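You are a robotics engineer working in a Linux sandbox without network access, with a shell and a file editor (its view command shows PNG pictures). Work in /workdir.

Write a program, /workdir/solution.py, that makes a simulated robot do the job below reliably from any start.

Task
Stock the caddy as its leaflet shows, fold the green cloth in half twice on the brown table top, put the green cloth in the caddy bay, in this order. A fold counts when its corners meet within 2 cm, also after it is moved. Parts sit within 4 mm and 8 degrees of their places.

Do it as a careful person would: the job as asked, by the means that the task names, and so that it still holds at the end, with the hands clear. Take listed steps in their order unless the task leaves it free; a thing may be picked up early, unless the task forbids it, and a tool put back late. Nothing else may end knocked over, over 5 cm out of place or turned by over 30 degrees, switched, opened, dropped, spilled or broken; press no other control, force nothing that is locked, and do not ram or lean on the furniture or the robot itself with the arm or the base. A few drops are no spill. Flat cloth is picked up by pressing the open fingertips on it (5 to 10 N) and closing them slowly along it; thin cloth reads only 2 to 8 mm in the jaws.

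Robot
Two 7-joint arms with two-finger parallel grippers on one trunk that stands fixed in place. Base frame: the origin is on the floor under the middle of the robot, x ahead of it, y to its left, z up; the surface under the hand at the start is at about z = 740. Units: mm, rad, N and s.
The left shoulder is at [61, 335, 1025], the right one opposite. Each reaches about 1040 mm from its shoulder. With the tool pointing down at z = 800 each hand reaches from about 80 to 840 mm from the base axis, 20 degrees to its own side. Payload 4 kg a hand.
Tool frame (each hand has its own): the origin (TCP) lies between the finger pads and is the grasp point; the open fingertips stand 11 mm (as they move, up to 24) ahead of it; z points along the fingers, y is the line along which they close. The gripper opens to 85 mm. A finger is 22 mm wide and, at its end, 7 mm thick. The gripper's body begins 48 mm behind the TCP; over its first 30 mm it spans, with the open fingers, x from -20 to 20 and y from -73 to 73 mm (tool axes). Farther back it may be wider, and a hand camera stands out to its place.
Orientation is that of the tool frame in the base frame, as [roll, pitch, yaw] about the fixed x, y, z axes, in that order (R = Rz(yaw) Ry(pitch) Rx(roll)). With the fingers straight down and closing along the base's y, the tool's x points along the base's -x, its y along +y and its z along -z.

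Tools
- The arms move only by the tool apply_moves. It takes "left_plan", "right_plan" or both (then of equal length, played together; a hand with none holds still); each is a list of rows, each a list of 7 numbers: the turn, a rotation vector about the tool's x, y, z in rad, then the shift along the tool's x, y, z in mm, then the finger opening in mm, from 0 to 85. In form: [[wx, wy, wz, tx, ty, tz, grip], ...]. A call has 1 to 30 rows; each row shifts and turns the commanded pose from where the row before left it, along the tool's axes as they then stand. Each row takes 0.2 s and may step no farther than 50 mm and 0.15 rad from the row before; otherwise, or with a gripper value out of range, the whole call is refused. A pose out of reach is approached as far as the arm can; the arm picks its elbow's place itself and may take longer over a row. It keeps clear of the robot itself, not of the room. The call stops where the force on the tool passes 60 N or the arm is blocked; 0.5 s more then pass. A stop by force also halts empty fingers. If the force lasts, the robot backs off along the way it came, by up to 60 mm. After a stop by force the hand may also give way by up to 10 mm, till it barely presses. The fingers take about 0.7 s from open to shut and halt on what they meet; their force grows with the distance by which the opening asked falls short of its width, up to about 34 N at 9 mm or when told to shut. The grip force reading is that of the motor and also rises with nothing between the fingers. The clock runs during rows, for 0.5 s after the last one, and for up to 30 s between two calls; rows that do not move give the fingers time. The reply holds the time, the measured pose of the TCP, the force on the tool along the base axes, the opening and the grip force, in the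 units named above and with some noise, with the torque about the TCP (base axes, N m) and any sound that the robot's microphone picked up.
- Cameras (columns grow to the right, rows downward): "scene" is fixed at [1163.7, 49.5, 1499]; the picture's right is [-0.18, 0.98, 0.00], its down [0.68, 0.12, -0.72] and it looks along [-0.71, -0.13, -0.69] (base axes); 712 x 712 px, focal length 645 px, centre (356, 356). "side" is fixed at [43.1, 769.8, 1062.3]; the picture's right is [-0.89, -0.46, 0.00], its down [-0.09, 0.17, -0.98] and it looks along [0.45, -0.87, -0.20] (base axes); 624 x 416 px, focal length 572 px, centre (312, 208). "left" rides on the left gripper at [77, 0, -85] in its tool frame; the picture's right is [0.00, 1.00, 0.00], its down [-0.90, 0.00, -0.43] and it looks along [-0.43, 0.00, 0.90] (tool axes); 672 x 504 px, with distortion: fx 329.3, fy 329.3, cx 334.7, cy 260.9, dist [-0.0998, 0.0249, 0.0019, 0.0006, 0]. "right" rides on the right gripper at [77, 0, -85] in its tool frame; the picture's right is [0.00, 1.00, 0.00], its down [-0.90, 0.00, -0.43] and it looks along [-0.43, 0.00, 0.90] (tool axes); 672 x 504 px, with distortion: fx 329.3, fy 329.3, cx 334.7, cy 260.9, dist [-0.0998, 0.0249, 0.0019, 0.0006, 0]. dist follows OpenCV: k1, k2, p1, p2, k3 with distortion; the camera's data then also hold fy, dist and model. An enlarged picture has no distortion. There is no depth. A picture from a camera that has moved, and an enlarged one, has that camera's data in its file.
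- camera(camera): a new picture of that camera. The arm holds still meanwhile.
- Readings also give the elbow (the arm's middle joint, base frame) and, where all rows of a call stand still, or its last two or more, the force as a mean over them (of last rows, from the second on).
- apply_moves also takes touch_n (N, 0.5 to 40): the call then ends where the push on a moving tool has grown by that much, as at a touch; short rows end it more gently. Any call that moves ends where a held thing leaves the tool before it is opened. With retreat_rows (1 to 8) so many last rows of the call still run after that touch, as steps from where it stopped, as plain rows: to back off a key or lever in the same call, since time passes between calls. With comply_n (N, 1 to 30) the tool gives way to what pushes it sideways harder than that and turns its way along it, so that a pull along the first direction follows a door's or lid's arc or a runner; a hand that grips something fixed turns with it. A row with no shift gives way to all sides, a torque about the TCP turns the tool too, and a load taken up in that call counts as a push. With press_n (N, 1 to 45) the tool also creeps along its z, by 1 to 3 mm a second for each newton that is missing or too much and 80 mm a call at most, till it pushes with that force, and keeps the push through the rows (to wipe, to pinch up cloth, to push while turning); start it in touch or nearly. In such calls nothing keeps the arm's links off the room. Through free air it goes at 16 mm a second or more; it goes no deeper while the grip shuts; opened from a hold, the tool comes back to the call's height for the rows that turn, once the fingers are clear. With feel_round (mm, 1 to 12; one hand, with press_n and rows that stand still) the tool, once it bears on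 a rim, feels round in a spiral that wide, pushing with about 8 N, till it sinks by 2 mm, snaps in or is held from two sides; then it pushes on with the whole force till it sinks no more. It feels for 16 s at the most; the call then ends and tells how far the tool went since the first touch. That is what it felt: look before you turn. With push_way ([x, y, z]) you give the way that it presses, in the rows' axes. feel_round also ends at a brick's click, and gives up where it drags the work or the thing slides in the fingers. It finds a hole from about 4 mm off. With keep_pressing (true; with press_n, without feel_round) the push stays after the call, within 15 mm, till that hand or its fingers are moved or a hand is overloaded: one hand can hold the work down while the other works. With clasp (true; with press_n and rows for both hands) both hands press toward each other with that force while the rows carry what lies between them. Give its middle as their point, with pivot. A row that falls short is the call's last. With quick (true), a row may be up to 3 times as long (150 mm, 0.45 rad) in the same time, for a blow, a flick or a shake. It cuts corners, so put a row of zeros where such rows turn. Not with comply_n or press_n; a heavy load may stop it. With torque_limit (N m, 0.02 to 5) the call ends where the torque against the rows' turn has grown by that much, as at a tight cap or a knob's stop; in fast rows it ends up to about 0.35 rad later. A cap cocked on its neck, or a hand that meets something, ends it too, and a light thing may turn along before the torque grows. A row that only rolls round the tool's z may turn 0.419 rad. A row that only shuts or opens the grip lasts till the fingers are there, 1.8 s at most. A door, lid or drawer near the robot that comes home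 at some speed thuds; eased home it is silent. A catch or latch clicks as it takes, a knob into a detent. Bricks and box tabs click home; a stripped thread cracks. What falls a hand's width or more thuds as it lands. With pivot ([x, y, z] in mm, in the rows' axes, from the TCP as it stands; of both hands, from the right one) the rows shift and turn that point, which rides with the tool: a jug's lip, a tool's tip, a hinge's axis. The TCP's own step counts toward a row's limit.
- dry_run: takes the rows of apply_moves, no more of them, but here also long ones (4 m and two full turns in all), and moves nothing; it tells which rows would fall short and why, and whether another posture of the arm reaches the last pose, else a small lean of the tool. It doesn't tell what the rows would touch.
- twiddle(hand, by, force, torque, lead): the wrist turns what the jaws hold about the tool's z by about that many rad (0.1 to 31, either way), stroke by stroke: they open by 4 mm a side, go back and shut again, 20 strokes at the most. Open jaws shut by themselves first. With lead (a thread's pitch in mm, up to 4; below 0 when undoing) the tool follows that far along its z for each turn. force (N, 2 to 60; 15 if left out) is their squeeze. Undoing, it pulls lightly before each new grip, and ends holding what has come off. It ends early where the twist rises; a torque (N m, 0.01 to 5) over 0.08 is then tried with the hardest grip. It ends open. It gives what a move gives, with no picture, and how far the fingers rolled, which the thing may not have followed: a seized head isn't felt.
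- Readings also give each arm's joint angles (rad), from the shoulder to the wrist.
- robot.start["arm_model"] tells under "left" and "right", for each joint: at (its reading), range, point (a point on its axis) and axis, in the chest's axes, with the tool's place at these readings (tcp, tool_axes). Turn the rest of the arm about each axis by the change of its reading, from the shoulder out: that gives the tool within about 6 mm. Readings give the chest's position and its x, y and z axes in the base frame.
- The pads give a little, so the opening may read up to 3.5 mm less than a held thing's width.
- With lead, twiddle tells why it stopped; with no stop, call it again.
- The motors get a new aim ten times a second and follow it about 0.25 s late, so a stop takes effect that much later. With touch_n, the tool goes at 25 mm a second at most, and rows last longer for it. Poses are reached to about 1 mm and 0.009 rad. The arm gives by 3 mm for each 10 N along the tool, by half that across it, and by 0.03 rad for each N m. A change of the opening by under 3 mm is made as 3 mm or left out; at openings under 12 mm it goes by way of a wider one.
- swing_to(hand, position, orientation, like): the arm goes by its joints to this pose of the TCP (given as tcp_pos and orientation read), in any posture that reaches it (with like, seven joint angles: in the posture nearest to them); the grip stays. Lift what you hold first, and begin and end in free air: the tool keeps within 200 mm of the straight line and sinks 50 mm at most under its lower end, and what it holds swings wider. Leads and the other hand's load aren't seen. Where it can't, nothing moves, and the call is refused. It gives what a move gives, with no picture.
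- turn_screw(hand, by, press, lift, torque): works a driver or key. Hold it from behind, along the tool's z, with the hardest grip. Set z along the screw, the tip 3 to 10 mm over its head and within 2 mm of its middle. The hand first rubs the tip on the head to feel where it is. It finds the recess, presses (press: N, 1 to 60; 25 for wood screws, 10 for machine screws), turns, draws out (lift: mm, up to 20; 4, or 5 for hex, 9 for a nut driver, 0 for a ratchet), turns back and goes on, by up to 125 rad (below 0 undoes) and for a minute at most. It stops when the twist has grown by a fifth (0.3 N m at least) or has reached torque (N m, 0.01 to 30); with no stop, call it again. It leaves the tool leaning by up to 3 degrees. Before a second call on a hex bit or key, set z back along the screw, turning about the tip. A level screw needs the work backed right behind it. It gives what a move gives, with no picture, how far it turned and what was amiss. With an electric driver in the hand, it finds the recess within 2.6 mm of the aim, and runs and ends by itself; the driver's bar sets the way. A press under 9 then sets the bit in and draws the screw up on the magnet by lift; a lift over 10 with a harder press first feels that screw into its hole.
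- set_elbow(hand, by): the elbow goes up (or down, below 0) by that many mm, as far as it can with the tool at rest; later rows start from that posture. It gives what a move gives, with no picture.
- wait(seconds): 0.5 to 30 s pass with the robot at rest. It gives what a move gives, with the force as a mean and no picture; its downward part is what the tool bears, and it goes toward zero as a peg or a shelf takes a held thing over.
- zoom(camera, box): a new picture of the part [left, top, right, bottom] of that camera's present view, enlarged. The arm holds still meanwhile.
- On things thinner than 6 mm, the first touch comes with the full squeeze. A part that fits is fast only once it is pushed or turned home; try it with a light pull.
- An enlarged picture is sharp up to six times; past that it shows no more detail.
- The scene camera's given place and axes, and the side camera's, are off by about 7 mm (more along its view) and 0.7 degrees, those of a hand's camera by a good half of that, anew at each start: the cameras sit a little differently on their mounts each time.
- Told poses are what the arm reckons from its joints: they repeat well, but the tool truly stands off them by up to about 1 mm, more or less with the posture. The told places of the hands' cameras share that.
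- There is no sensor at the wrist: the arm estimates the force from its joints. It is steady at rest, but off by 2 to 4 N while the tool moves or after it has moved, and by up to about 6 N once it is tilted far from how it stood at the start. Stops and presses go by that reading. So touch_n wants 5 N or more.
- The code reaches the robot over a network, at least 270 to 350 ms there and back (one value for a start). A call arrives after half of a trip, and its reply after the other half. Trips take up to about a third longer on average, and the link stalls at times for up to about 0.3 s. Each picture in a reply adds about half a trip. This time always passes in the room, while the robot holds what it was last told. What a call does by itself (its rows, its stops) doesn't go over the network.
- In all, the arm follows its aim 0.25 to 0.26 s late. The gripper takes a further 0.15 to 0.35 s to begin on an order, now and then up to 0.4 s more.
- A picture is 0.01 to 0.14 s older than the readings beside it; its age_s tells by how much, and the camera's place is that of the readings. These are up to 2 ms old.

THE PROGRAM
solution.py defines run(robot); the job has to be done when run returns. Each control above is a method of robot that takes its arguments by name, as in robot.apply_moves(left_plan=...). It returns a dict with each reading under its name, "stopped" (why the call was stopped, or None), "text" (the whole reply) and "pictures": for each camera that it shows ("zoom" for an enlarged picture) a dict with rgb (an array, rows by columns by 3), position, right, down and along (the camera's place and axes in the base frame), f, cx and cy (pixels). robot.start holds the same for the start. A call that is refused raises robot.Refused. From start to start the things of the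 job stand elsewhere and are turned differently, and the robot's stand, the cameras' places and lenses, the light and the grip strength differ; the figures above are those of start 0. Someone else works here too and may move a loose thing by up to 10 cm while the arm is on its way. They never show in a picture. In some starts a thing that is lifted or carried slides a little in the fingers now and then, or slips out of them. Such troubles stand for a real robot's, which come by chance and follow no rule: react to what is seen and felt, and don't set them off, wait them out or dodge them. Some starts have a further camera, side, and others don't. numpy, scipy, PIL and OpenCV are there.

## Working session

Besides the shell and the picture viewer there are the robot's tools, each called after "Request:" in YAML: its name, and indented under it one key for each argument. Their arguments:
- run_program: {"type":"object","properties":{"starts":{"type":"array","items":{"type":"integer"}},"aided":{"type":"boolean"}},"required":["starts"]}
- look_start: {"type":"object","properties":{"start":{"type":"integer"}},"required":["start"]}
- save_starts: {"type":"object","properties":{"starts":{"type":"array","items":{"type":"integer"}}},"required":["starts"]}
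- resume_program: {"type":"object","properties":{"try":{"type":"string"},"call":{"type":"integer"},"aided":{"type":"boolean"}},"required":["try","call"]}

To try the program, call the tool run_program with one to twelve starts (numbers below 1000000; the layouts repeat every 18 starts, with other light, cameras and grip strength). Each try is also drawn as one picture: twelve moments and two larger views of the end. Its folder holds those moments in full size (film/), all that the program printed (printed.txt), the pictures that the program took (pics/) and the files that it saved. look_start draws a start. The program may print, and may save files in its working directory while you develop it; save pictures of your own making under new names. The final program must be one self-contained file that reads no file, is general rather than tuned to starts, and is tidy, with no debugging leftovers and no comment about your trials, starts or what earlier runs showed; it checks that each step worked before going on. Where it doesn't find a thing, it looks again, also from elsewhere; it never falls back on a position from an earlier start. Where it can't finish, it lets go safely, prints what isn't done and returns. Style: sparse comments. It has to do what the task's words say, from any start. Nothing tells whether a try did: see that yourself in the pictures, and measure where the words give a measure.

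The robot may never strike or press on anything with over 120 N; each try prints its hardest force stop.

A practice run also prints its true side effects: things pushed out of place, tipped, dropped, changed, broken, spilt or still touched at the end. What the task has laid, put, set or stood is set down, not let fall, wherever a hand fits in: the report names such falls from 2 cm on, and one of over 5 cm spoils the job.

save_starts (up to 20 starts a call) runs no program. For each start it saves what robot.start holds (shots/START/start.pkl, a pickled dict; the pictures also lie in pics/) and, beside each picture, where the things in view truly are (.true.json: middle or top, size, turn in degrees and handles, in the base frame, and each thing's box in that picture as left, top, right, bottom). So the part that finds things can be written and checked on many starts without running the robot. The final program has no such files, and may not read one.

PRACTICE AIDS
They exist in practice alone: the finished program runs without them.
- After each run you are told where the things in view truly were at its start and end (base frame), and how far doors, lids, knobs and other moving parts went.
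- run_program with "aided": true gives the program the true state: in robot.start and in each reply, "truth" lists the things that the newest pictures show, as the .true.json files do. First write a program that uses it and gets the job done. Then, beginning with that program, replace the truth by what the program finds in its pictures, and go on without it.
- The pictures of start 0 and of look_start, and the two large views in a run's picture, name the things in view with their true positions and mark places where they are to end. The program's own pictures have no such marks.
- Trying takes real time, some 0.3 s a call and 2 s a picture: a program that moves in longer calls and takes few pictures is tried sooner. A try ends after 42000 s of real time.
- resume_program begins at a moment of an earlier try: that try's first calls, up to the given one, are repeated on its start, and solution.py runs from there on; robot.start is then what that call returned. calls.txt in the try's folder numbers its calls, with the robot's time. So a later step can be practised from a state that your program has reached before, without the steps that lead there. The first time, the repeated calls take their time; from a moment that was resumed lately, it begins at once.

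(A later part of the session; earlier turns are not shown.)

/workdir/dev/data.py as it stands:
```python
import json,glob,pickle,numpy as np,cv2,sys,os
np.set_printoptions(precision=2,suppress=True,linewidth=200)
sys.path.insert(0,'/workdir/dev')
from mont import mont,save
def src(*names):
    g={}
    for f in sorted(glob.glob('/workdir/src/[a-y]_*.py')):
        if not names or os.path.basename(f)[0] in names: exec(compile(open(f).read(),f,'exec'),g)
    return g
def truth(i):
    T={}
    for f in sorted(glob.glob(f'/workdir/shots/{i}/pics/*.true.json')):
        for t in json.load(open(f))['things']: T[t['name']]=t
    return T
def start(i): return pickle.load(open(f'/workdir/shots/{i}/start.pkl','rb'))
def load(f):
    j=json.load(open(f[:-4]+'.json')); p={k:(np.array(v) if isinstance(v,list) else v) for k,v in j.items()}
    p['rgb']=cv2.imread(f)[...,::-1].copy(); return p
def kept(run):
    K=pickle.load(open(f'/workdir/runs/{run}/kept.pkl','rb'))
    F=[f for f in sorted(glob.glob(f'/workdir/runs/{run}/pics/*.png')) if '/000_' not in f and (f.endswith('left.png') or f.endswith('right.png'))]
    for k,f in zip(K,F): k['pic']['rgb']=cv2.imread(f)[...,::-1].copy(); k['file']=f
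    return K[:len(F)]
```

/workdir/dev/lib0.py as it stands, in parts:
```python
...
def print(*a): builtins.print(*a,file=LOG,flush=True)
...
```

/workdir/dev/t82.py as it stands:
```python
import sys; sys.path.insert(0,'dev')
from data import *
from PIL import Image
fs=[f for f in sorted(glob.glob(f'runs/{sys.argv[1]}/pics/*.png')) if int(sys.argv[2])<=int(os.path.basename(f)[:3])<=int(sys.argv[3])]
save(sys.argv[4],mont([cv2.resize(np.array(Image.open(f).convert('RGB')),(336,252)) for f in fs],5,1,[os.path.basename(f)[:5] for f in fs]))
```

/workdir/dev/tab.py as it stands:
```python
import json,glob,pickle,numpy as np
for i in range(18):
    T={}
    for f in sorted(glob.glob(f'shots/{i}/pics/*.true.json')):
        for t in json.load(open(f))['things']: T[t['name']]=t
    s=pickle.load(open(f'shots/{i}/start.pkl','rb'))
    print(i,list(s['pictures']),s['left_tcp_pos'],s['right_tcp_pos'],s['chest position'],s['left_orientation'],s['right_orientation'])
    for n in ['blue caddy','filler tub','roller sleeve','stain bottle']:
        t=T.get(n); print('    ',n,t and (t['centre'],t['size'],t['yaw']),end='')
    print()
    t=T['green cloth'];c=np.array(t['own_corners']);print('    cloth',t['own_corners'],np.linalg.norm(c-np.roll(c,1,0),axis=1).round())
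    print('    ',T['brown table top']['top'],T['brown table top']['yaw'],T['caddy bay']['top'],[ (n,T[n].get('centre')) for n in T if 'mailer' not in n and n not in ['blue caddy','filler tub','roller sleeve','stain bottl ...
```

View /workdir/dev/a.png

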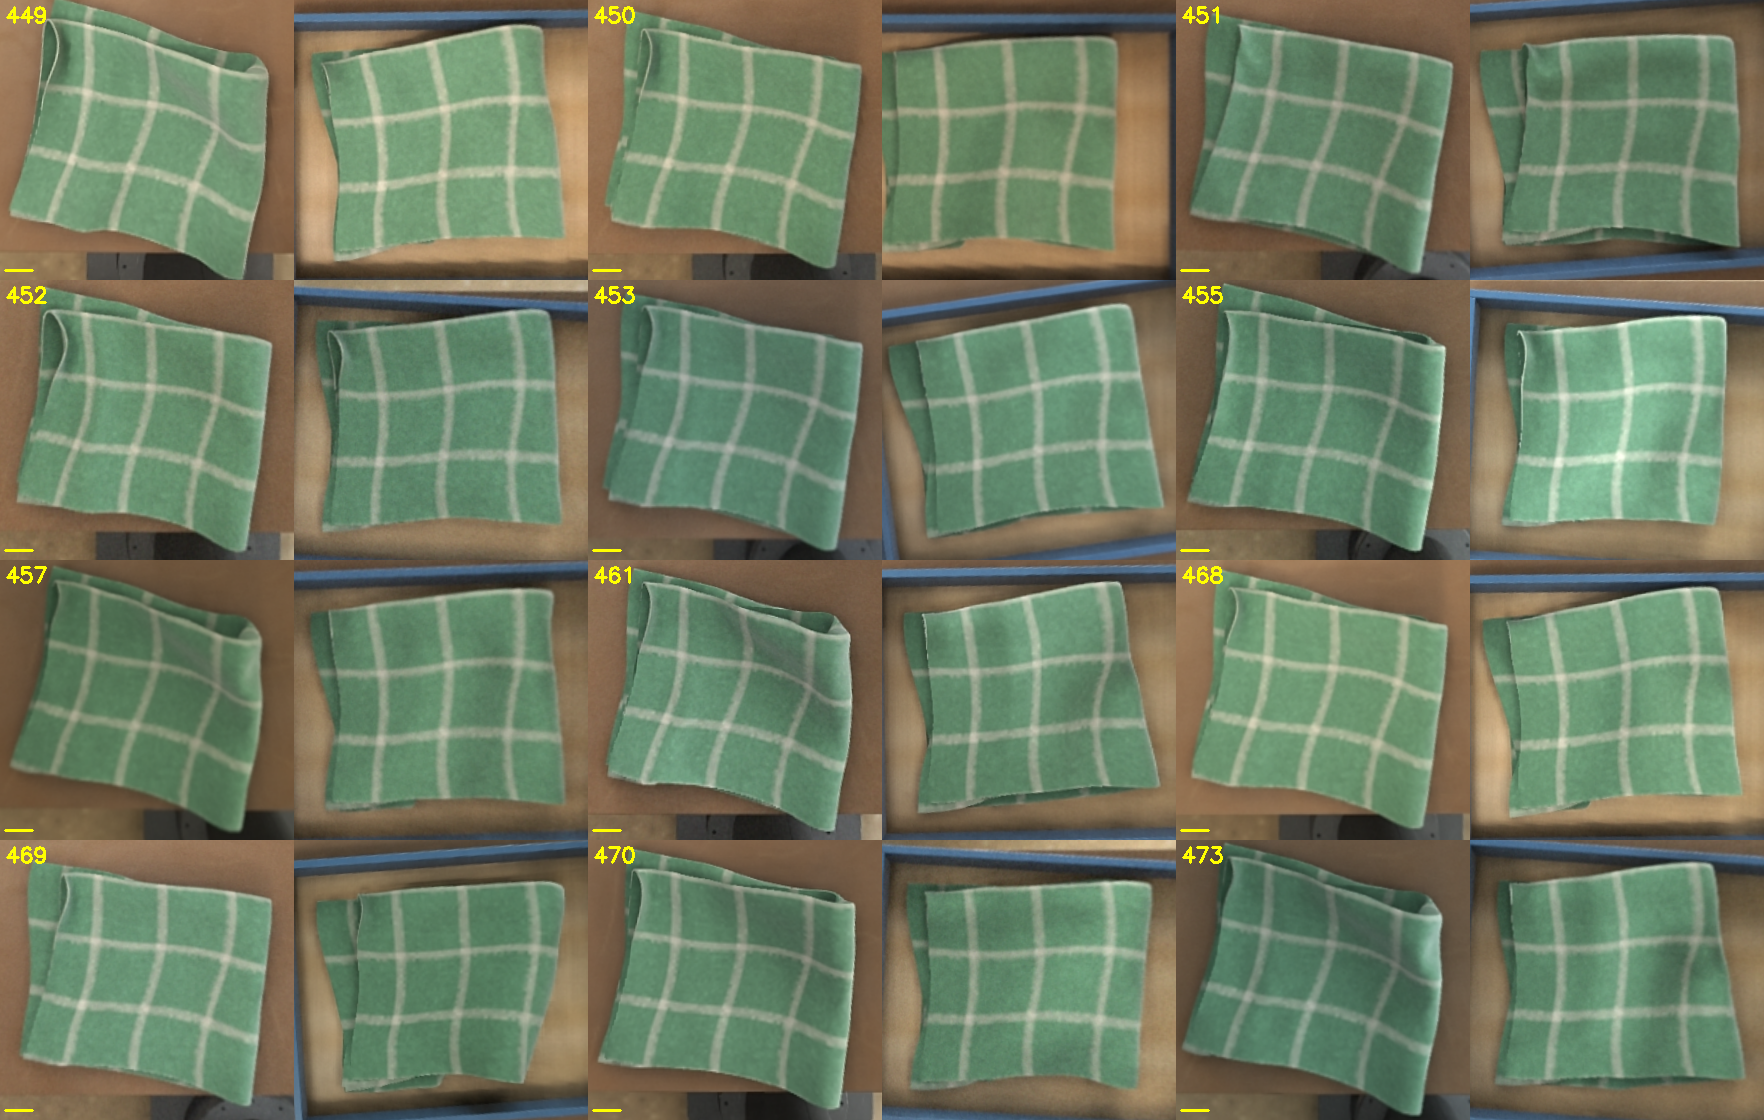

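```bash
cd /workdir; python3 dev/t83.py; python3 dev/tab.py | head -60
```

```text
436    4.0   16.0   -1.4    7.0   -2.5   -0.8    0.6  370.5   14.5   13.5   -9.3    5.2  158.8
438    6.0   15.5   -0.7    6.5   -1.5   -1.1   -0.3  362.0   12.6   14.2   -9.2    5.6  179.5
439    7.0   21.0    2.5   -1.0   -1.4   -1.1   -0.9  367.2   13.9   13.4   -8.9   47.0  298.2
440    8.0   11.5   -2.5    8.0   -1.4   -0.3    0.2  367.5   14.0   13.1   -8.7    4.2  186.5
441    9.0   23.6   -1.9    3.1   -2.0   -1.1   -2.1  367.6   15.4   13.4   -9.1    3.3  200.0
442   10.0   14.0    1.7    9.1  -10.6   -8.1   -2.7  360.6    5.6    9.3   -9.2    5.8  206.7
443   11.0   21.0   -3.0    1.9   -1.9   -1.5   -0.4  374.3   15.5   14.4   -9.8   48.1  164.4
444   12.0   17.6   -0.1    5.0   -1.1    0.2    2.1  375.6   14.8   13.4   -8.7    0.4  212.3
445   13.0   24.6   -5.7    6.8   -2.9   -1.7   -1.8  372.5   15.0   13.7   -9.2    0.6  166.8
446   14.0   17.8    1.0    4.0   -2.5   -0.7   -0.2  371.2   15.1   13.7   -8.2    9.0  250.7
447   15.0   14.0    3.0    4.5   -0.5   -0.1    1.3  362.3   14.3   14.1   -8.6    7.6  262.3
448   16.0   16.0   -1.0    7.1    0.3    1.1   -0.4  365.8   16.5   13.5   -9.5    0.7  223.6
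449   17.0   11.0    4.9    8.1  -12.8   -9.1   -2.9  374.8    5.2    9.9   -8.8    4.9  161.4
450    0.0   22.0   -2.5    3.0   -3.3   -2.0   -0.6  361.5   11.4   13.7   -8.9    8.6  206.5
451    1.0   34.0   -7.9   -1.6   -3.1   -1.3   -0.9  366.5   18.0    9.5   -8.9    4.0  313.1
452    2.0   11.0    5.3    4.7   -8.2   -6.2   -4.1  365.3    7.8   11.8   -8.7    5.0  187.0
453    3.0   22.0   -2.2    1.2    1.1    0.9    1.0  368.1   15.4   15.1   -9.5    5.3  264.2
455    5.0   12.0    5.0    7.7   -5.7   -4.1   -2.1  365.5    9.9   12.4   -8.0    7.3  305.6
457    7.0   14.0   -4.2   10.4   -3.3   -3.1   -2.3  360.0   10.1   12.8   -9.6    2.1  298.2
461   11.0   15.0   -0.1    4.5   -0.8    0.1    0.9  367.2   14.0   14.2   -9.4    6.5  163.8
468    0.0   18.0   -0.5    4.0   -1.4   -0.8   -0.4  363.2   13.4   14.1   -9.0    9.3  209.2
469    1.0   32.0   -7.4   -1.0   -1.9   -0.5   -0.2  358.4   14.3   12.7   -9.2    3.9  309.9
470    2.0   15.0    4.4    6.8   -7.8   -5.0   -2.2  366.9    8.6   10.7   -8.3   46.4  189.1
473    5.0   10.0   -1.5    7.1   -3.4   -2.2   -1.2  372.3   13.1   13.4   -9.1   48.9  312.2
       7.5   17.9   -0.6    4.9   -3.3   -2.0   -0.8  367.0   12.9   12.9   -9.0   12.1  226.3
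       5.2    6.1    3.6    3.2    3.3    2.6    1.5    4.7    3.3    1.5    0.4   16.1   54.2
[[-0.3   1.   -0.73 -0.78  0.35  0.39  0.21 -0.13  0.57  0.   -0.25 -0.11  0.27]
 [ 0.22 -0.73  1.    0.35 -0.5  -0.51 -0.3   0.11 -0.63 -0.18  0.56  0.19 -0.21]
 [ 0.34 -0.78  0.35  1.   -0.41 -0.43 -0.32  0.04 -0.54 -0.17  0.11 -0.18 -0.33]]
[[-0.03  1.   -0.53 -0.63  0.46  0.45  0.25  0.12  0.54  0.49 -0.32  0.01 -0.14]
 [ 0.   -0.53  1.    0.01 -0.58 -0.54 -0.33 -0.07 -0.59 -0.56  0.66  0.13  0.11]
 [ 0.16 -0.63  0.01  1.   -0.46 -0.44 -0.35 -0.16 -0.48 -0.55  0.1  -0.34 -0.07]]
0 ['scene', 'right', 'left', 'side'] [440.1, 132.9, 1047.4] [520.9, -349.9, 1010.4] [0.0, 0.2, 1024.8] [-3.141, 0.0, 3.142] [3.142, 0.002, -3.141]
     blue caddy ([570.0, -308.0, 773.0], [200.0, 325.0, 67.0], -90.0)     filler tub ([717.0, -26.0, 761.0], [49.0, 49.0, 42.0], 116.0)     roller sleeve ([703.0, -115.0, 778.0], [35.0, 33.0, 76.0], -26.0)     stain bottle ([401.0, -156.0, 773.0], [29.0, 29.0, 66.0], 150.0)
    cloth [[386.0, -67.0, 741.0], [691.0, -67.0, 741.0], [699.0, 298.0, 741.0], [394.0, 298.0, 741.0]] [365. 305. 365. 305.]
     [680.0, 225.0, 740.0] -90.0 [605.0, -308.0, 746.0] []
1 ['scene', 'right', 'left', 'side'] [513.4, 178.3, 1006.1] [435.7, -146.8, 1084.2] [-0.2, -0.1, 1024.7] [3.141, 0.0, -3.142] [-3.141, 0.0, 3.14]
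     blue caddy ([617.0, -214.0, 773.0], [200.0, 325.0, 67.0], -86.0)     filler tub ([536.0, -36.0, 761.0], [49.0, 49.0, 42.0], -29.0)     roller sleeve ([692.0, -16.0, 778.0], [35.0, 33.0, 76.0], 94.0)     stain bottle ([608.0, -17.0, 773.0], [29.0, 29.0, 66.0], 150.0)
    cloth [[555.0, 15.0, 741.0], [810.0, 69.0, 741.0], [796.0, 417.0, 742.0], [495.0, 374.0, 741.0]] [364. 261. 348. 304.]
     [780.0, 325.0, 740.0] -90.0 [652.0, -211.0, 746.0] []
2 ['scene', 'right', 'left', 'side'] [451.7, 83.9, 1089.0] [506.3, -384.5, 1058.3] [0.2, -0.0, 1025.0] [-3.14, 0.0, 3.141] [-3.142, 0.001, -3.142]
     blue caddy ([559.0, -338.0, 773.0], [200.0, 325.0, 67.0], 87.0)     filler tub ([486.0, -115.0, 761.0], [49.0, 49.0, 42.0], -24.0)     roller sleeve ([725.0, -141.0, 778.0], [35.0, 33.0, 76.0], 81.0)     stain bottle ([561.0, -146.0, 773.0], [29.0, 29.0, 66.0], -150.0)
    cloth [[332.0, -22.0, 741.0], [630.0, -87.0, 741.0], [716.0, 267.0, 741.0], [418.0, 332.0, 741.0]] [364. 305. 364. 305.]
     [680.0, 225.0, 740.0] -90.0 [524.0, -336.0, 746.0] []
3 ['scene', 'right', 'left', 'side'] [518.2, 166.7, 1015.7] [576.1, -394.7, 998.7] [0.0, 0.1, 1024.8] [-3.14, 0.002, -3.136] [-3.141, 0.0, -3.141]
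     blue caddy ([586.0, -272.0, 773.0], [200.0, 325.0, 67.0], 98.0)     filler tub ([480.0, -79.0, 761.0], [49.0, 49.0, 42.0], -69.0)     roller sleeve ([788.0, -63.0, 778.0], [35.0, 33.0, 76.0], -115.0)     stain bottle ([580.0, -102.0, 773.0], [29.0, 29.0, 66.0], 115.0)
    cloth [[400.0, -44.0, 741.0], [705.0, -30.0, 741.0], [697.0, 334.0, 741.0], [393.0, 321.0, 741.0]] [365. 305. 364. 304.]
     [730.0, 275.0, 740.0] -90.0 [551.0, -276.0, 746.0] []
4 ['scene', 'right', 'left', 'side'] [450.7, 90.9, 1085.2] [453.5, -433.4, 1060.1] [-0.0, -0.1, 1024.8] [3.14, 0.0, -3.141] [-3.14, 0.002, -3.14]
     blue caddy ([513.0, -364.0, 773.0], [200.0, 325.0, 67.0], -91.0)     filler tub ([706.0, -125.0, 761.0], [49.0, 49.0, 42.0], 80.0)     roller sleeve ([653.0, -205.0, 778.0], [35.0, 33.0, 76.0], -27.0)     stain bottle ([496.0, -170.0, 773.0], [29.0, 29.0, 66.0], 81.0)
    cloth [[415.0, -83.0, 741.0], [719.0, -98.0, 741.0], [746.0, 266.0, 741.0], [441.0, 281.0, 741.0]] [365. 304. 365. 305.]
     [680.0, 175.0, 740.0] -90.0 [548.0, -364.0, 746.0] []
5 ['scene', 'right', 'left', 'side'] [506.7, 197.1, 997.4] [485.0, -245.1, 1073.8] [0.0, -0.0, 1024.8] [3.141, 0.004, -3.141] [-3.141, 0.0, -3.142]
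     blue caddy ([610.0, -221.0, 773.0], [200.0, 325.0, 67.0], -94.0)     filler tub ([632.0, -48.0, 761.0], [49.0, 49.0, 42.0], -83.0)     roller sleeve ([514.0, -35.0, 778.0], [35.0, 33.0, 76.0], -174.0)     stain bottle ([711.0, -20.0, 773.0], [29.0, 29.0, 66.0], -94.0)
    cloth [[412.0, 51.0, 741.0], [717.0, 53.0, 741.0], [723.0, 418.0, 741.0], [418.0, 415.0, 741.0]] [364. 305. 365. 305.]
     [730.0, 325.0, 740.0] -90.0 [645.0, -223.0, 746.0] [('leaflet', [905.0, 70.0, 873.0])]
6 ['scene', 'right', 'left', 'side'] [375.8, 17.7, 991.0] [500.3, -379.3, 989.4] [0.1, 0.1, 1024.8] [-3.141, 0.0, 3.14] [-3.14, 0.002, -3.141]
     blue caddy ([521.0, -358.0, 773.0], [200.0, 325.0, 67.0], -84.0)     filler tub ([379.0, -185.0, 761.0], [49.0, 49.0, 42.0], -3.0)     roller sleeve ([668.0, -193.0, 778.0], [35.0, 33.0, 76.0], 33.0)     stain bottle ([540.0, -196.0, 773.0], [29.0, 29.0, 66.0], -97.0)
    cloth [[371.0, -101.0, 741.0], [676.0, -91.0, 741.0], [672.0, 273.0, 741.0], [368.0, 263.0, 741.0]] [364. 305. 364. 304.]
     [680.0, 175.0, 740.0] -90.0 [556.0, -354.0, 746.0] []
7 ['scene', 'right', 'left', 'side'] [497.6, 218.4, 982.2] [496.2, -221.1, 1035.0] [-0.1, -0.0, 1024.9] [-3.142, 0.002, -3.14] [3.14, 0.0, -3.14]
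     blue caddy ([538.0, -224.0, 773.0], [200.0, 325.0, 67.0], -89.0)     filler tub ([614.0, -35.0, 761.0], [49.0, 49.0, 42.0], -85.0)     roller sleeve ([734.0, -25.0, 778.0], [35.0, 33.0, 76.0], 23.0)     stain bottle ([514.0, -86.0, 773.0], [29.0, 29.0, 66.0], -84.0)
    cloth [[389.0, 3.0, 741.0], [694.0, 13.0, 741.0], [690.0, 377.0, 741.0], [386.0, 368.0, 741.0]] [365. 305. 364. 304.]
     [680.0, 325.0, 740.0] -90.0 [573.0, -223.0, 746.0] [('leaflet', [873.0, 107.0, 873.0])]
8 ['scene', 'right', 'left', 'side'] [450.5, 91.1, 1072.9] [508.1, -367.2, 1019.1] [-0.1, 0.1, 1024.8] [-3.141, -0.002, -3.14] [3.142, -0.001, -3.141]
     blue caddy ([556.0, -333.0, 773.0], [200.0, 325.0, 67.0], -90.0)     filler tub ([455.0, -171.0, 761.0], [49.0, 49.0, 42.0], -71.0)     roller sleeve ([569.0, -161.0, 778.0], [35.0, 33.0, 76.0], -18.0)     stain bottle ([690.0, -115.0, 773.0], [29.0, 29.0, 66.0], -45.0)
    cloth [[397.0, -77.0, 741.0], [700.0, -40.0, 741.0], [664.0, 323.0, 741.0], [361.0, 286.0, 741.0]] [365. 305. 365. 305.]
     [680.0, 225.0, 740.0] -90.0 [591.0, -334.0, 746.0] []
9 ['scene', 'right', 'left', 'side'] [456.5, 55.9, 982.8] [441.3, -317.7, 1054.5] [-0.1, -0.2, 1024.8] [3.141, 0.0, -3.14] [-3.141, 0.0, 3.142]
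     blue caddy ([604.0, -321.0, 773.0], [200.0, 325.0, 67.0], -92.0)     filler tub ([782.0, -122.0, 761.0], [49.0, 49.0, 42.0], 38.0)     roller sleeve ([479.0, -118.0, 778.0], [35.0, 33.0, 76.0], 3.0)     stain bottle ([594.0, -117.0, 773.0], [29.0, 29.0, 66.0], 131.0)
    cloth [[485.0, -100.0, 741.0], [780.0, -24.0, 741.0], [697.0, 331.0, 741.0], [402.0, 255.0, 741.0]] [365. 305. 365. 305.]
     [730.0, 225.0, 740.0] -90.0 [639.0, -322.0, 746.0] []
10 ['scene', 'right', 'left', 'side'] [453.2, 77.1, 1070.7] [464.0, -283.8, 1057.1] [-0.1, -0.0, 1024.9] [-3.141, 0.0, 3.142] [-3.142, 0.0, 3.141]
     blue caddy ([553.0, -318.0, 773.0], [200.0, 325.0, 67.0], -89.0)     filler tub ([372.0, -129.0, 761.0], [49.0, 49.0, 42.0], 5.0)     roller sleeve ([582.0, -113.0, 778.0], [35.0, 33.0, 76.0], -75.0)     stain bottle ([433.0, -138.0, 773.0], [29.0, 29.0, 66.0], -106.0)
    cloth [[371.0, -24.0, 741.0], [676.0, -41.0, 741.0], [705.0, 323.0, 741.0], [400.0, 340.0, 741.0]] [365. 305. 365. 305.]
     [680.0, 225.0, 740.0] -90.0 [588.0, -318.0, 746.0] []
11 ['scene', 'right', 'left', 'side'] [375.8, -6.0, 1084.5] [541.3, -418.6, 1010.5] [0.2, -0.1, 1024.8] [3.138, 0.005, -3.139] [3.142, 0.0, 3.141]
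     blue caddy ([550.0, -361.0, 773.0], [200.0, 325.0, 67.0], -89.0)     filler tub ([467.0, -205.0, 761.0], [49.0, 49.0, 42.0], -88.0)     roller sleeve ([606.0, -198.0, 778.0], [35.0, 33.0, 76.0], -101.0)     stain bottle ([400.0, -214.0, 773.0], [29.0, 29.0, 66.0], 140.0)
    cloth [[424.0, -119.0, 741.0], [724.0, -66.0, 741.0], [670.0, 294.0, 741.0], [369.0, 242.0, 741.0]] [365. 305. 364. 305.]
     [680.0, 175.0, 740.0] -90.0 [585.0, -360.0, 746.0] []
12 ['scene', 'right', 'left', 'side'] [534.2, 100.2, 1018.5] [536.8, -324.7, 1001.1] [-0.1, 0.0, 1024.8] [3.14, 0.0, -3.14] [-3.142, 0.0, 3.141]
     blue caddy ([587.0, -319.0, 773.0], [200.0, 325.0, 67.0], -94.0)     filler tub ([425.0, -130.0, 761.0], [49.0, 49.0, 42.0], 13.0)     roller sleeve ([685.0, -116.0, 778.0], [35.0, 33.0, 76.0], 152.0)     stain bottle ([605.0, -159.0, 773.0], [29.0, 29.0, 66.0], -123.0)
    cloth [[426.0, -71.0, 741.0], [722.0, 0.0, 741.0], [646.0, 356.0, 741.0], [349.0, 286.0, 741.0]] [365. 304. 364. 305.]
     [680.0, 225.0, 740.0] -90.0 [622.0, -321.0, 746.0] [('leaflet', [903.0, -122.0, 873.0])]
13 ['scene', 'right', 'left', 'side'] [375.4, 28.8, 1031.5] [508.6, -367.0, 996.1] [0.0, 0.1, 1024.9] [-3.142, 0.0, -3.14] [3.142, 0.002, 3.141]
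     blue caddy ([600.0, -366.0, 773.0], [200.0, 325.0, 67.0], -93.0)     filler tub ([566.0, -213.0, 761.0], [49.0, 49.0, 42.0], -97.0)     roller sleeve ([642.0, -174.0, 778.0], [35.0, 33.0, 76.0], 138.0)     stain bottle ([476.0, -199.0, 773.0], [29.0, 29.0, 66.0], 135.0)
    cloth [[454.0, -102.0, 741.0], [756.0, -57.0, 741.0], [711.0, 305.0, 741.0], [409.0, 260.0, 741.0]] [365. 305. 365. 305.]
     [730.0, 175.0, 740.0] -90.0 [635.0, -368.0, 746.0] []
14 ['scene', 'right', 'left', 'side'] [512.3, 180.8, 1011.8] [481.8, -315.9, 999.8] [0.0, 0.1, 1024.9] [-3.142, 0.0, -3.142] [-3.141, 0.0, -3.141]
     blue caddy ([668.0, -265.0, 773.0], [200.0, 325.0, 67.0], -90.0)     filler tub ([498.0, -110.0, 761.0], [49.0, 49.0, 42.0], -163.0)     roller sleeve ([829.0, -106.0, 778.0], [35.0, 33.0, 76.0], -6.0)     stain bottle ([622.0, -122.0, 773.0], [29.0, 29.0, 66.0], 12.0)
    cloth [[465.0, 0.0, 741.0], [769.0, 27.0, 741.0], [745.0, 391.0, 741.0], [441.0, 364.0, 741.0]] [365. 305. 365. 305.]
     [780.0, 275.0, 740.0] -90.0 [703.0, -266.0, 746.0] []
```

```bash
cd /workdir; ls runs/050_start451 runs/050_start451/film; tail -75 runs/050_start451/calls.txt | cut -c1-220
```

```text
runs/050_start451:
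calls.txt
film
film.png
pics
printed.txt
solution.py

runs/050_start451/film:
00_0s.png
01_27s.png
02_49s.png
03_73s.png
04_91s.png
05_110s.png
06_138s.png
07_169s.png
08_210s.png
09_252s.png
10_318s.png
11_365s.png
85 171.7 s apply_moves
86 172.0 s camera
87 175.9 s apply_moves
88 176.2 s camera
89 182.3 s apply_moves
90 182.7 s camera
91 186.9 s apply_moves
92 191.8 s apply_moves
93 192.1 s camera
94 192.8 s camera
95 195.3 s apply_moves
96 196.8 s apply_moves
97 210.0 s apply_moves
98 211.1 s apply_moves
99 212.3 s apply_moves
100 219.2 s apply_moves
101 220.4 s apply_moves
102 222.0 s apply_moves
103 223.7 s apply_moves
104 227.5 s apply_moves
105 229.3 s apply_moves
106 232.8 s apply_moves
107 233.2 s camera
108 235.2 s apply_moves
109 235.5 s camera
110 238.0 s apply_moves
111 241.6 s apply_moves
112 242.0 s camera
113 245.2 s apply_moves
114 246.7 s apply_moves
115 251.6 s apply_moves
116 254.5 s apply_moves
117 255.9 s apply_moves
118 259.9 s apply_moves
119 260.9 s apply_moves
120 267.8 s apply_moves
121 269.8 s apply_moves
122 271.3 s apply_moves
123 274.3 s apply_moves
124 275.8 s apply_moves
125 277.5 s apply_moves
126 284.4 s apply_moves
127 285.6 s apply_moves
128 289.5 s apply_moves
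129 291.6 s apply_moves
130 293.8 s apply_moves
131 294.2 s camera
132 296.1 s apply_moves
133 296.5 s camera
134 298.8 s apply_moves
135 300.4 s apply_moves
136 301.9 s apply_moves
137 304.7 s apply_moves
138 305.8 s apply_moves
139 307.4 s apply_moves
140 309.3 s apply_moves
141 309.6 s camera
142 312.9 s apply_moves
143 317.8 s apply_moves
144 318.1 s camera
145 323.4 s apply_moves
146 325.0 s apply_moves
147 329.9 s apply_moves
148 333.6 s apply_moves
149 336.0 s apply_moves
150 340.7 s apply_moves
151 344.5 s apply_moves
152 344.9 s camera
153 351.2 s apply_moves
154 353.0 s apply_moves
155 355.8 s apply_moves
156 357.9 s apply_moves
157 360.3 s apply_moves
158 360.6 s camera
159 364.9 s apply_moves
```

```bash
cd /workdir; cat dev/build.sh; echo ----; cat dev/lib0.py; echo ----; cat dev/x19.py; echo ----; cat dev/lg.py; echo ----; grep -n '#dev$' src/*.py | cut -c1-200; echo ---; tail -30 runs/048_start433/log.txt | cut -c1-250
```

```text
#!/bin/bash
# build.sh exp.py : dev build
cd /workdir; cat src/[a-y]_*.py dev/shim.py "$@" > solution.py; python3 -m pyflakes solution.py 2>/dev/null | head; python3 -c "compile(open('solution.py').read(),'s','exec')"
----
import numpy as np, pickle, cv2, time
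from scipy.spatial.transform import Rotation as Rot
np.set_printoptions(precision=1,suppress=True,linewidth=200)
import builtins
LOG=open('log.txt','w')
def print(*a): builtins.print(*a,file=LOG,flush=True)
R0=np.diag([-1.,1,-1])
def ori(yaw,tilt=(0,0)):
    return Rot.from_rotvec([tilt[0],tilt[1],0]).as_matrix()@Rot.from_rotvec([0,0,yaw]).as_matrix()@R0
def split(R,near):
    z=R[:,2]; ax=np.cross([0,0,-1.],z); s=np.linalg.norm(ax)
    t=ax/s*np.arctan2(s,-z[2]) if s>1e-9 else np.zeros(3)
    M=Rot.from_rotvec(-t).as_matrix()@R@R0
    y=np.arctan2(M[1,0],M[0,0]); y+=2*np.pi*round((near-y)/2/np.pi)
    return y,t[:2]
class Bot:
    def __init__(s,robot):
        s.robot=robot; s.r=robot.start; s.yaw={'left':0,'right':0}; s.grip={h:85. for h in s.yaw}; s.n=0
        s.take(robot.start)
        for h in s.yaw:
            w=s.r[h+'_grip_width']; s.grip[h]=0 if w<9 else min(85,w)
    def take(s,r):
        if 'left_tcp_pos' in r:
            s.r=r
            for h in s.yaw: s.yaw[h]=split(s.R(h),s.yaw[h])[0]
        if 'truth' in r: s.truth={t['name']:t for t in r['truth']}
        return r
    def p(s,h): return np.array(s.r[h+'_tcp_pos'])
    def R(s,h): return Rot.from_euler('xyz',s.r[h+'_orientation']).as_matrix()
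    def state(s,h):
        y,t=split(s.R(h),s.yaw[h]); return np.r_[s.p(h),y,t,s.grip[h]]
    def go(s,step=40,turn=0.13,hold=0,**kw):
        paths={h:kw.pop(h) for h in ('left','right') if h in kw}
        S={}
        for h,w in paths.items():
            if isinstance(w,dict): w=[w]
            cur=s.state(h); L=[cur]
            for d in w:
                c=L[-1].copy()
                if 'p' in d: c[:3]=d['p']
                if 'd' in d: c[:3]+=d['d']
                if 'z' in d: c[2]=d['z']
                if 'yaw' in d: c[3]=d['yaw']
                if 'tilt' in d: c[4:6]=d['tilt']
                if 'g' in d: c[6]=d['g']
                L.append(c)
            S[h]=L
        m=len(next(iter(S.values())))
        D={h:[S[h][0]] for h in S}
        for i in range(1,m):
            n=max(max(1,int(np.ceil(np.linalg.norm(L[i][:3]-L[i-1][:3])/step)),int(np.ceil((abs(L[i][3]-L[i-1][3])+np.linalg.norm(L[i][4:6]-L[i-1][4:6]))/turn))) for L in S.values())
            for h,L in S.items():
                for k in range(1,n+1):
                    c=L[i-1]+(L[i]-L[i-1])*k/n; c[6]=L[i][6]; D[h].append(c)
        rows={}
        for h,L in D.items():
            L+= [L[-1]]*hold
            rows[h]=[]
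            for a,b in zip(L,L[1:]):
                Ra,Rb=ori(a[3],a[4:6]),ori(b[3],b[4:6])
                rows[h].append([*map(float,Rot.from_matrix(Ra.T@Rb).as_rotvec()),*map(float,Ra.T@(b[:3]-a[:3])),float(b[6])])
        N=len(next(iter(rows.values())))
        for i in range(0,N,30):
            if kw.get('dry'):
                r=s.robot.dry_run(**{h+'_plan':rows[h][i:i+30] for h in rows}); print('DRY',r['text']); return r
            r=s.robot.apply_moves(**{h+'_plan':rows[h][i:i+30] for h in rows},**kw)
            for h in rows: s.yaw[h]=D[h][min(i+30,N)][3]; s.grip[h]=D[h][min(i+30,N)][6]
            s.take(r)
            if r['stopped']: print('STOP',r['stopped']); break
        for h in rows:
            e=s.p(h)-D[h][-1][:3]
            if np.linalg.norm(e)>9: print('  off',h,e, r['text'] if np.linalg.norm(e)>12 and not r['stopped'] else '')
        return r
    def raw(s,**kw):
        r=s.take(s.robot.apply_moves(**kw))
        for h in s.yaw:
            if h+'_plan' in kw: s.grip[h]=kw[h+'_plan'][-1][6]
        if r['stopped']: print('STOP',r['stopped'])
        return r
    def show(s,tag='',hands=('left','right')):
        for h in hands: print(tag,h,'t',s.r['time_s'],s.p(h),'F',s.r[h+'_contact_force'],'w',s.r[h+'_grip_width'],s.r[h+'_finger_force'])
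    def cam(s,c):
        r=s.take(s.robot.camera(camera=c)); return r['pictures'][c]
    def zoomat(s,c,P,half):
        pic=s.robot.start['pictures'].get(c) or s.cam(c); d=np.array(P)-pic['position']; z=d@pic['along']
        u=pic['cx']+pic['f']*(d@pic['right'])/z; v=pic['cy']+pic['f']*(d@pic['down'])/z; k=half*pic['f']/z
        H,W=pic['rgb'].shape[:2]
        s.take(s.robot.zoom(camera=c,box=[int(max(0,u-k)),int(max(0,v-k)),int(min(W,u+k)),int(min(H,v+k))]))
    def corners(s):
        return np.array(s.truth['green cloth']['own_corners'])

def fk(m,q):
    R=np.eye(3);t=np.zeros(3);P=[];A=[]
    for p,a,q0,qi in zip(np.array(m['point']),np.array(m['axis']),m['at'],q):
        a=a/np.linalg.norm(a)
        P.append(R@p+t);A.append(R@a)
        Ri=cv2.Rodrigues(a*(qi-q0))[0]
        t=R@(p-Ri@p)+t;R=R@Ri
    return R@m['tcp']+t,R@np.array(m['tool_axes']).T,np.array(P),np.array(A)
def posture(b,h,p,R):
    m=b.robot.start['arm_model'][h]; p=np.array(p)-b.r['chest position']
    s=-np.sign(m['axis'][0][2]); w=p-R[:,2]*310-m['point'][0]; al=np.arctan2(w[1],w[0])
    q=np.array([-s*al,0.7,0,1.4,0,1.0,0])
    for it in range(60):
        t,Rt,P,A=fk(m,q)
        e=np.r_[(p-t)/300,Rot.from_matrix(R@Rt.T).as_rotvec()]
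        J=np.r_[np.cross(A,t-P).T/300,A.T]; J[:,2]=0
        d=J.T@np.linalg.solve(J@J.T+1e-3*np.eye(6),e); q+=d*min(1,0.4/max(1e-9,np.abs(d).max()))
        if np.abs(e).max()<1e-3: break
    q[6]=(q[6]+np.pi)%(2*np.pi)-np.pi
    return q,np.abs(e).max()
def swing(b,h,p,yaw,tilt=(0,0)):
    R=ori(yaw,tilt); q,e=posture(b,h,p,R)
    b.yaw[h]=yaw
    r=b.take(b.robot.swing_to(hand=h,position=[float(x) for x in p],orientation=[float(x) for x in Rot.from_matrix(R).as_euler('xyz')],like=[float(x) for x in q]))
    print('swing',h,r['time_s'],q.round(2).tolist(),r[h+'_joint angles'],r['stopped'])
def qs(b):
    for h in ('left','right'): print('    q',h,b.r[h+'_joint angles'],b.r[h+'_elbow'])

def ahead(g): return float(np.interp(g,[0,15,30,40,50,55,71,85],[24,23.9,23.3,22.1,20.6,19.8,15.8,11]))
def project(pic,P):
    d=np.asarray(P,float)-pic['position']; z=d@pic['along']; x=d@pic['right']/z; y=d@pic['down']/z
    if 'dist' in pic:
        k1,k2,p1,p2,k3=pic['dist']; r=np.minimum(x*x+y*y,4); f=1+r*(k1+r*k2)
        x,y=x*f+2*p1*x*y+p2*(r+2*x*x),y*f+p1*(r+2*y*y)+2*p2*x*y
    return np.stack([pic['cx']+pic['f']*x,pic['cy']+pic['f']*y],-1)
def plan_view(pic,c,half,z):
    g=np.arange(-half,half+1.); X,Y=np.meshgrid(c[0]+g,c[1]+g)
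    uv=project(pic,np.stack([X,Y,X*0+z],-1)).astype(np.float32)
    return cv2.remap(pic['rgb'],uv[...,0]-.5,uv[...,1]-.5,cv2.INTER_LINEAR)
def green_pts(pic,c,half=200,z=745):
    im=plan_view(pic,c,half,z).astype(int)
    m=((im[...,1]-im[...,0]>8)&(im[...,1]>=im[...,2]-5)).astype(np.uint8)
    m=cv2.morphologyEx(m,cv2.MORPH_CLOSE,np.ones((15,15))); m=cv2.morphologyEx(m,cv2.MORPH_OPEN,np.ones((5,5)))
    n,l,st,_=cv2.connectedComponentsWithStats(m); k=1+np.argmax(st[1:,4])
    yy,xx=np.nonzero(l==k); return np.c_[xx-half+c[0],yy-half+c[1]]
def roll(b,h,yaw):
    d=yaw-b.yaw[h]; n=int(abs(d)/0.4)+1; b.yaw[h]=yaw
    b.raw(**{h+'_plan':[[0,0,-d/n,0,0,0,b.grip[h]]]*n})
----
import glob
s=''.join(open(f).read() for f in sorted(glob.glob('src/[a-y]_*.py')))+open('dev/shim.py').read()
def rep(a,b):
    global s
    assert s.count(a)==1,a; s=s.replace(a,b)
rep("right.go(dict(by=-38 * right.axes[:, 2]), step=10)","right.go(dict(by=self.OUT[0] * across - self.OUT[1] * heading(turn) + self.OUT[2] * Z), step=10)")
rep("def over_bay(left, z, tilt, share):","def over_bay(left, z, tilt, share, askew=None):")
rep("along - np.pi / 2 - self.ASKEW)","along - np.pi / 2 - (self.ASKEW if askew is None else askew))")
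rep("over_bay(170, high, 0.1, 0.3)","over_bay(170, high, 0.1, 0.3)")
rep("arm.go(over_bay(-122, high, 0.1, 0.3), step=25, rest=3)","arm.go(over_bay(-122, high, 0.1, self.PATH[0][3]), step=25, rest=3)")
rep(s[s.index("        path = ((-122, high, 0.1, 0.3)"):s.index("        arm.go(*[over_bay(*p) for p in path], step=15)")],"        path = ((-122, high, 0.1, self.PATH[0][3]), *self.PATH)\n")
s+='''
_run = run
def run(robot):
    k = layout(Rig(robot))
    r = 1 if k in (7, 0, 10, 9, 16, 3) else 2
    w = 1 if k in (7, 11, 9, 15) else 2 if k in (0, 1, 16, 2) else 3
    Folding.OUT = {1: (10, 32, 12), 2: (28, 30, 10)}[r]
    Folding.ASKEW, Folding.PATH = {
        1: (-0.06, ((-122,160,.1,-.3),(-90,125,.25,-.2),(-50,95,.45,0),(0,63,.55,.45),(50,32,.55,1.05),(43,14,.55,1.15))),
        2: (0.08, ((-122,160,.1,-.3),(-90,125,.25,-.2),(-50,95,.45,0),(0,63,.55,.45),(50,32,.55,.9),(43,14,.55,1.2,-.15))),
        3: (0, ((-122,160,.1,-.3),(-90,125,.25,-.3),(-50,95,.45,-.2),(0,63,.55,.2),(50,32,.55,.75),(43,14,.55,1.25)))}[w]
    note('VAR', k, 'R', r, 'W', w)
    _run(robot)
'''
compile(s,'s','exec'); open('solution.py','w').write(s)
----
import sys,glob,re,ast,numpy as np
# compact log view: corner 0 absolute, the others relative to it when close; max gap
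tags=sys.argv[2].split(',') if len(sys.argv)>2 else None
for r in sorted(glob.glob(f'runs/{sys.argv[1]}*'),key=lambda s:int(s.split('start')[1])):
    if len(sys.argv)>3 and r.split('start')[1] not in sys.argv[3].split(','): continue
    L=open(r+'/log.txt').read().splitlines()
    print('==',r.split('start')[1],*[l[4:] for l in L if l.startswith('VAR')],'w:',*[l.split(' w ')[1].split()[0] for l in L if l.startswith('pinch ')])
    for l in L:
        m=re.match(r'(\w+) (\[\[.*\]\]) \[(.*?)\] (\S+) (\S+)',l)
        if m and (not tags or m[1] in tags):
            C=np.array(ast.literal_eval(m[2])); G=list(map(int,m[3].split()))
            if m[1]=='fold1': print('  fold1',*(C[1]-C[0])[:2],'/',*(C[2]-C[3])[:2]); continue
            z=C[:,2].min(); C[:,2]-=z; C[:,:2]-=np.median(C[:,:2],0).astype(int)
            print('  ',m[1],' '.join(','.join(map(str,c if c[2]>6 else c[:2])) for c in C),'|',max(G),max(round(np.linalg.norm((a-b)[:2])) for a in C for b in C))
        elif l.startswith('ERR'): print('  ',l[:70])
----
src/d_parts.py:185:    if best: note('    flat', part.name[:6], best[1], round(colour(best), 2), round(merit(best), 2))  #dev
src/d_parts.py:195:        note('    lean', part.name[:6], round(score, 2), round(rival, 2), leaning and leaning[1])  #dev
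src/d_sheet.py:57:        note('  unmoved', (inner & close).sum(), green[inner & close].mean(), green[outer & close].mean())  #dev
src/d_sheet.py:126:    note('  edge', round(best[0] ** (1 / 3), 1), best[1], best[2] * 57)  #dev
src/e_arm.py:110:        keep(self, picture)  #dev
src/e_arm.py:169:        if self.reading['stopped']: note('STOP', self.reading['stopped'])  #dev
src/e_arm.py:203:                    note('SHORT', goal, self.reading['text'])  #dev
src/f_stock.py:71:        note('  caddy', caddy and caddy.point(-127, 0, 0) - self.caddy.point(-127, 0, 0))  #dev
src/f_stock.py:94:            told(self.rig, part, pose and pose[0], f'spot {pose and pose[1]}')  #dev
src/f_stock.py:159:        note('  grasp merit', options and round(max(o[0] for o in options)))  #dev
src/f_stock.py:176:        note('nudge', arm.position - goal, arm.read('contact_force'), way)  #dev
src/f_stock.py:203:        told(self.rig, part, foot, f'measure {agree:.2f} {evidence(view, part, foot, axis):.2f}')  #dev
src/f_stock.py:223:        note('grip', part.name, arm.width, arm.read('finger_force'), 'tilt', round(tilt, 2), 'yaw', round(yaw, 2))  #dev
src/f_stock.py:258:        note('  in hand', (now[0] - foot) @ self.arm.axes, 57 * (now[1] - axis), round(now[2], 2), self.arm.width)  #dev
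src/f_stock.py:260:        told(self.rig, part, part.foot, 'held')  #dev
src/f_stock.py:293:        note('  route', *(poses[:, 2] - TABLE - np.linalg.norm(self.held[0])).astype(int))  #dev
src/f_stock.py:318:        note('  down', touched, arm.position - goal, arm.read('contact_force'))  #dev
src/f_stock.py:323:            note('  felt', arm.position - goal)  #dev
src/f_stock.py:348:        told(self.rig, part, foot, f'sits {agree:.2f} {foot - seat}')  #dev
src/f_stock.py:390:                note('MISHAP', mishap)  #dev
src/f_stock.py:391:                self.arm.look(); self.rig.fixed_views()  #dev
src/g_fold.py:56:        if corners is not None and AIDED(self.rig): note('cloth', (corners - true_corners(self.rig))[:, :2].ravel(), arm.mount * [1, 1, 1, 57, 57, 57])  #dev
src/g_fold.py:68:            note('seen', layers, sheet.area, self.own(corners)[:, :2].ravel())  #dev
src/g_fold.py:79:                note('MISHAP', mishap); self.rig.fixed_views()  #dev
src/g_fold.py:94:        for a in arms: note('pinch', a.name, a.position, 'F', a.read('contact_force'), 'w', a.width, a.read('finger_force'))  #dev
src/g_fold.py:107:        note('  slide', end - start, 'z', arm.position[2], arm.read('contact_force'))  #dev
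src/g_fold.py:109:        note('  slid', arm.position - end, arm.read('contact_force'))  #dev
src/g_fold.py:121:        gaps(self.rig, 'drawn')  #dev
src/g_fold.py:139:        note('plan', out, crease)  #dev
src/g_fold.py:164:        gaps(rig, 'fold1')  #dev
src/g_fold.py:179:            note('  overhang', round(overhang, 1), round(askew, 2))  #dev
src/g_fold.py:185:            gaps(self.rig, 'pushed')  #dev
src/g_fold.py:207:        arm.look()  #dev
src/g_fold.py:212:        note('  jaws', arm.width, arm.read('finger_force'), arm.read('contact_force'), arm.position + 24 * arm.axes[:, 2] - tip, AIDED(self.rig) and self.own(true_corners(self.rig))[
src/g_fold.py:213:        gaps(self.rig, 'clamped'); arm.look()  #dev
src/g_fold.py:234:        note('  off', off)  #dev
src/g_fold.py:237:        left.look()  #dev
src/g_fold.py:258:        gaps(rig, 'down')  #dev
src/g_fold.py:263:        gaps(rig, 'fold2'); right.look()  #dev
src/g_fold.py:285:        rig = self.rig  #dev
src/g_fold.py:288:        flap(rig, 'clamp')  #dev
src/g_fold.py:303:        gaps(rig, 'hung'); flap(rig, 'hung')  #dev
src/g_fold.py:308:        gaps(rig, 'over'); flap(rig, 'over'); peek(rig, self.stocking.caddy.bay + 100 * Z, 190)  #dev
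src/g_fold.py:313:        gaps(rig, 'laid'); flap(rig, 'laid'); note('  force', arm.read('contact_force')); peek(rig, self.stocking.caddy.bay + 100 * Z, 190)  #dev
src/g_fold.py:316:        gaps(rig, 'bay')  #dev
src/g_fold.py:325:        note('inbay', sheet.area, round(inside, 3), own.min(0), own.max(0))  #dev
src/h_main.py:12:        note('STEP', list(steps)[number], 't', rig.reading['time_s'], 'wall', round(time.time() - T0))  #dev
src/h_main.py:16:            import traceback; note('ERR', repr(failure), traceback.format_exc()); rig.fixed_views()  #dev
---
  overhang 26.2 0.0
  unmoved 2709 0.99929416 0.0
  jaws 2.4 43.5 [ 1.5 -1.   1.1] [ 0.1 -0.3  0.3] [-26.8  56.  -23.9  62.   32.  419.3  29.  416.3] [ -8.   77.9 745.5]
clamped [[402, -45, 757], [405, -39, 753], [463, 318, 741], [460, 315, 742]] [  8   4 365 362 368 358] 757.0 0.53 t 215.9 wall 948
pinch left [537.7 -14.3 765.6] F [-2.4 -2.8  8.7] w 10.4 39.8
down [[461, 307, 770], [465, 306, 769], [466, 317, 741], [463, 314, 742]] [ 4  4 29 30 31 28] 771.0 0.28 t 233.6 wall 1178
fold2 [[456, 311, 742], [459, 308, 746], [466, 317, 741], [463, 314, 742]] [ 6  4  8 12 12  8] 765.0 0.28 t 241.0 wall 1247
seen 4 28811 [-17.6 235.9 144.2 219.7 182.1 401.6  25.4 413.3]
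STEP lay it in the bay t 257.8 wall 1283
seen 4 28801 [-17.3 236.  144.4 219.9 182.  401.9  25.5 413.5]
  overhang -18.1 -0.23
  slide [-33.5   9.6   0. ] z 754.4 [-1.   0.3  4.6]
  slid [ 1.1 -0.9 10.4] [ 1.2 -0.7  5.8]
pushed [[407, 317, 736], [410, 313, 742], [413, 319, 734], [411, 315, 736]] [ 8  5  4 10  7  6] 765.0 0.27 t 271.0 wall 1351
seen 4 28667 [-31.7 233.2 131.3 250.3 130.6 436.7 -20.7 418. ]
  overhang 22.5 0.01
  unmoved 2770 1.0 0.0
  jaws 4.0 43.8 [-1.4 -1.5  2.1] [ 0.7 -0.6  1.1] [-24. 420. -20. 414. -20. 419. -21. 415.] [ -4.7 378.  745.5]
clamped [[407, 319, 755], [411, 313, 757], [411, 318, 747], [410, 314, 749]] [ 7  5  8 11  9  8] 765.0 0.27 t 293.1 wall 1428
FLAP clamp [[47, -1, -7], [41, 2, -6], [44, -7, -1], [41, -5, -4]]
hung [[545, 287, 989], [550, 281, 986], [539, 285, 982], [543, 282, 984]] [ 8  5  7 12  9  7] 989.0 0.1 t 299.6 wall 1503
FLAP hung [[47, -4, -6], [41, 1, -5], [43, -10, -1], [41, -6, -3]]
  caddy [0.1 1.4 0. ]
over [[691, -332, 989], [683, -334, 986], [689, -322, 981], [686, -327, 984]] [ 9  7  9 14 13  8] 989.0 0.1 t 308.2 wall 1612
FLAP over [[47, 1, -7], [39, 2, -6], [43, -10, -1], [41, -5, -4]]
laid [[739, -144, 779], [731, -149, 778], [737, -142, 769], [733, -143, 771]] [ 9  5 10 13 10  9] 779.0 0.22 t 315.3 wall 1697
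FLAP laid [[48, 0, -6], [39, 3, -7], [44, -7, 0], [41, -6, -3]]
  force [0.2 1.1 0.5]
bay [[744, -136, 750], [735, -140, 752], [738, -134, 747], [736, -134, 749]] [10  3  8  8  7  7] 775.0 0.24 t 320.2 wall 1739
inbay 23747 1.0 [-88.2 -82.9   8. ] [104.9  68.6   8. ]
```

```bash
cd /workdir; python3 - <<'E'
from PIL import Image
ims=[Image.open(f'runs/050_start451/film/{n}').convert('RGB') for n in ('08_210s.png','09_252s.png','10_318s.png')]
print([i.size for i in ims])
E
python3 dev/t82.py 050_start451 60 160 dev/a.png; ls runs/050_start451/pics | grep png | tail -25
```

```text
[(640, 400), (640, 400), (640, 400)]
070_right.png
072_right.png
074_right.png
079_right.png
082_right.png
087_right.png
090_scene.png
091_side.png
093_left.png
096_left.png
098_left.png
108_left.png
110_left.png
113_left.png
116_left.png
118_right.png
133_left.png
136_left.png
139_right.png
161_left.png
163_left.png
172_left.png
176_right.png
185_right.png
192_right.png
```

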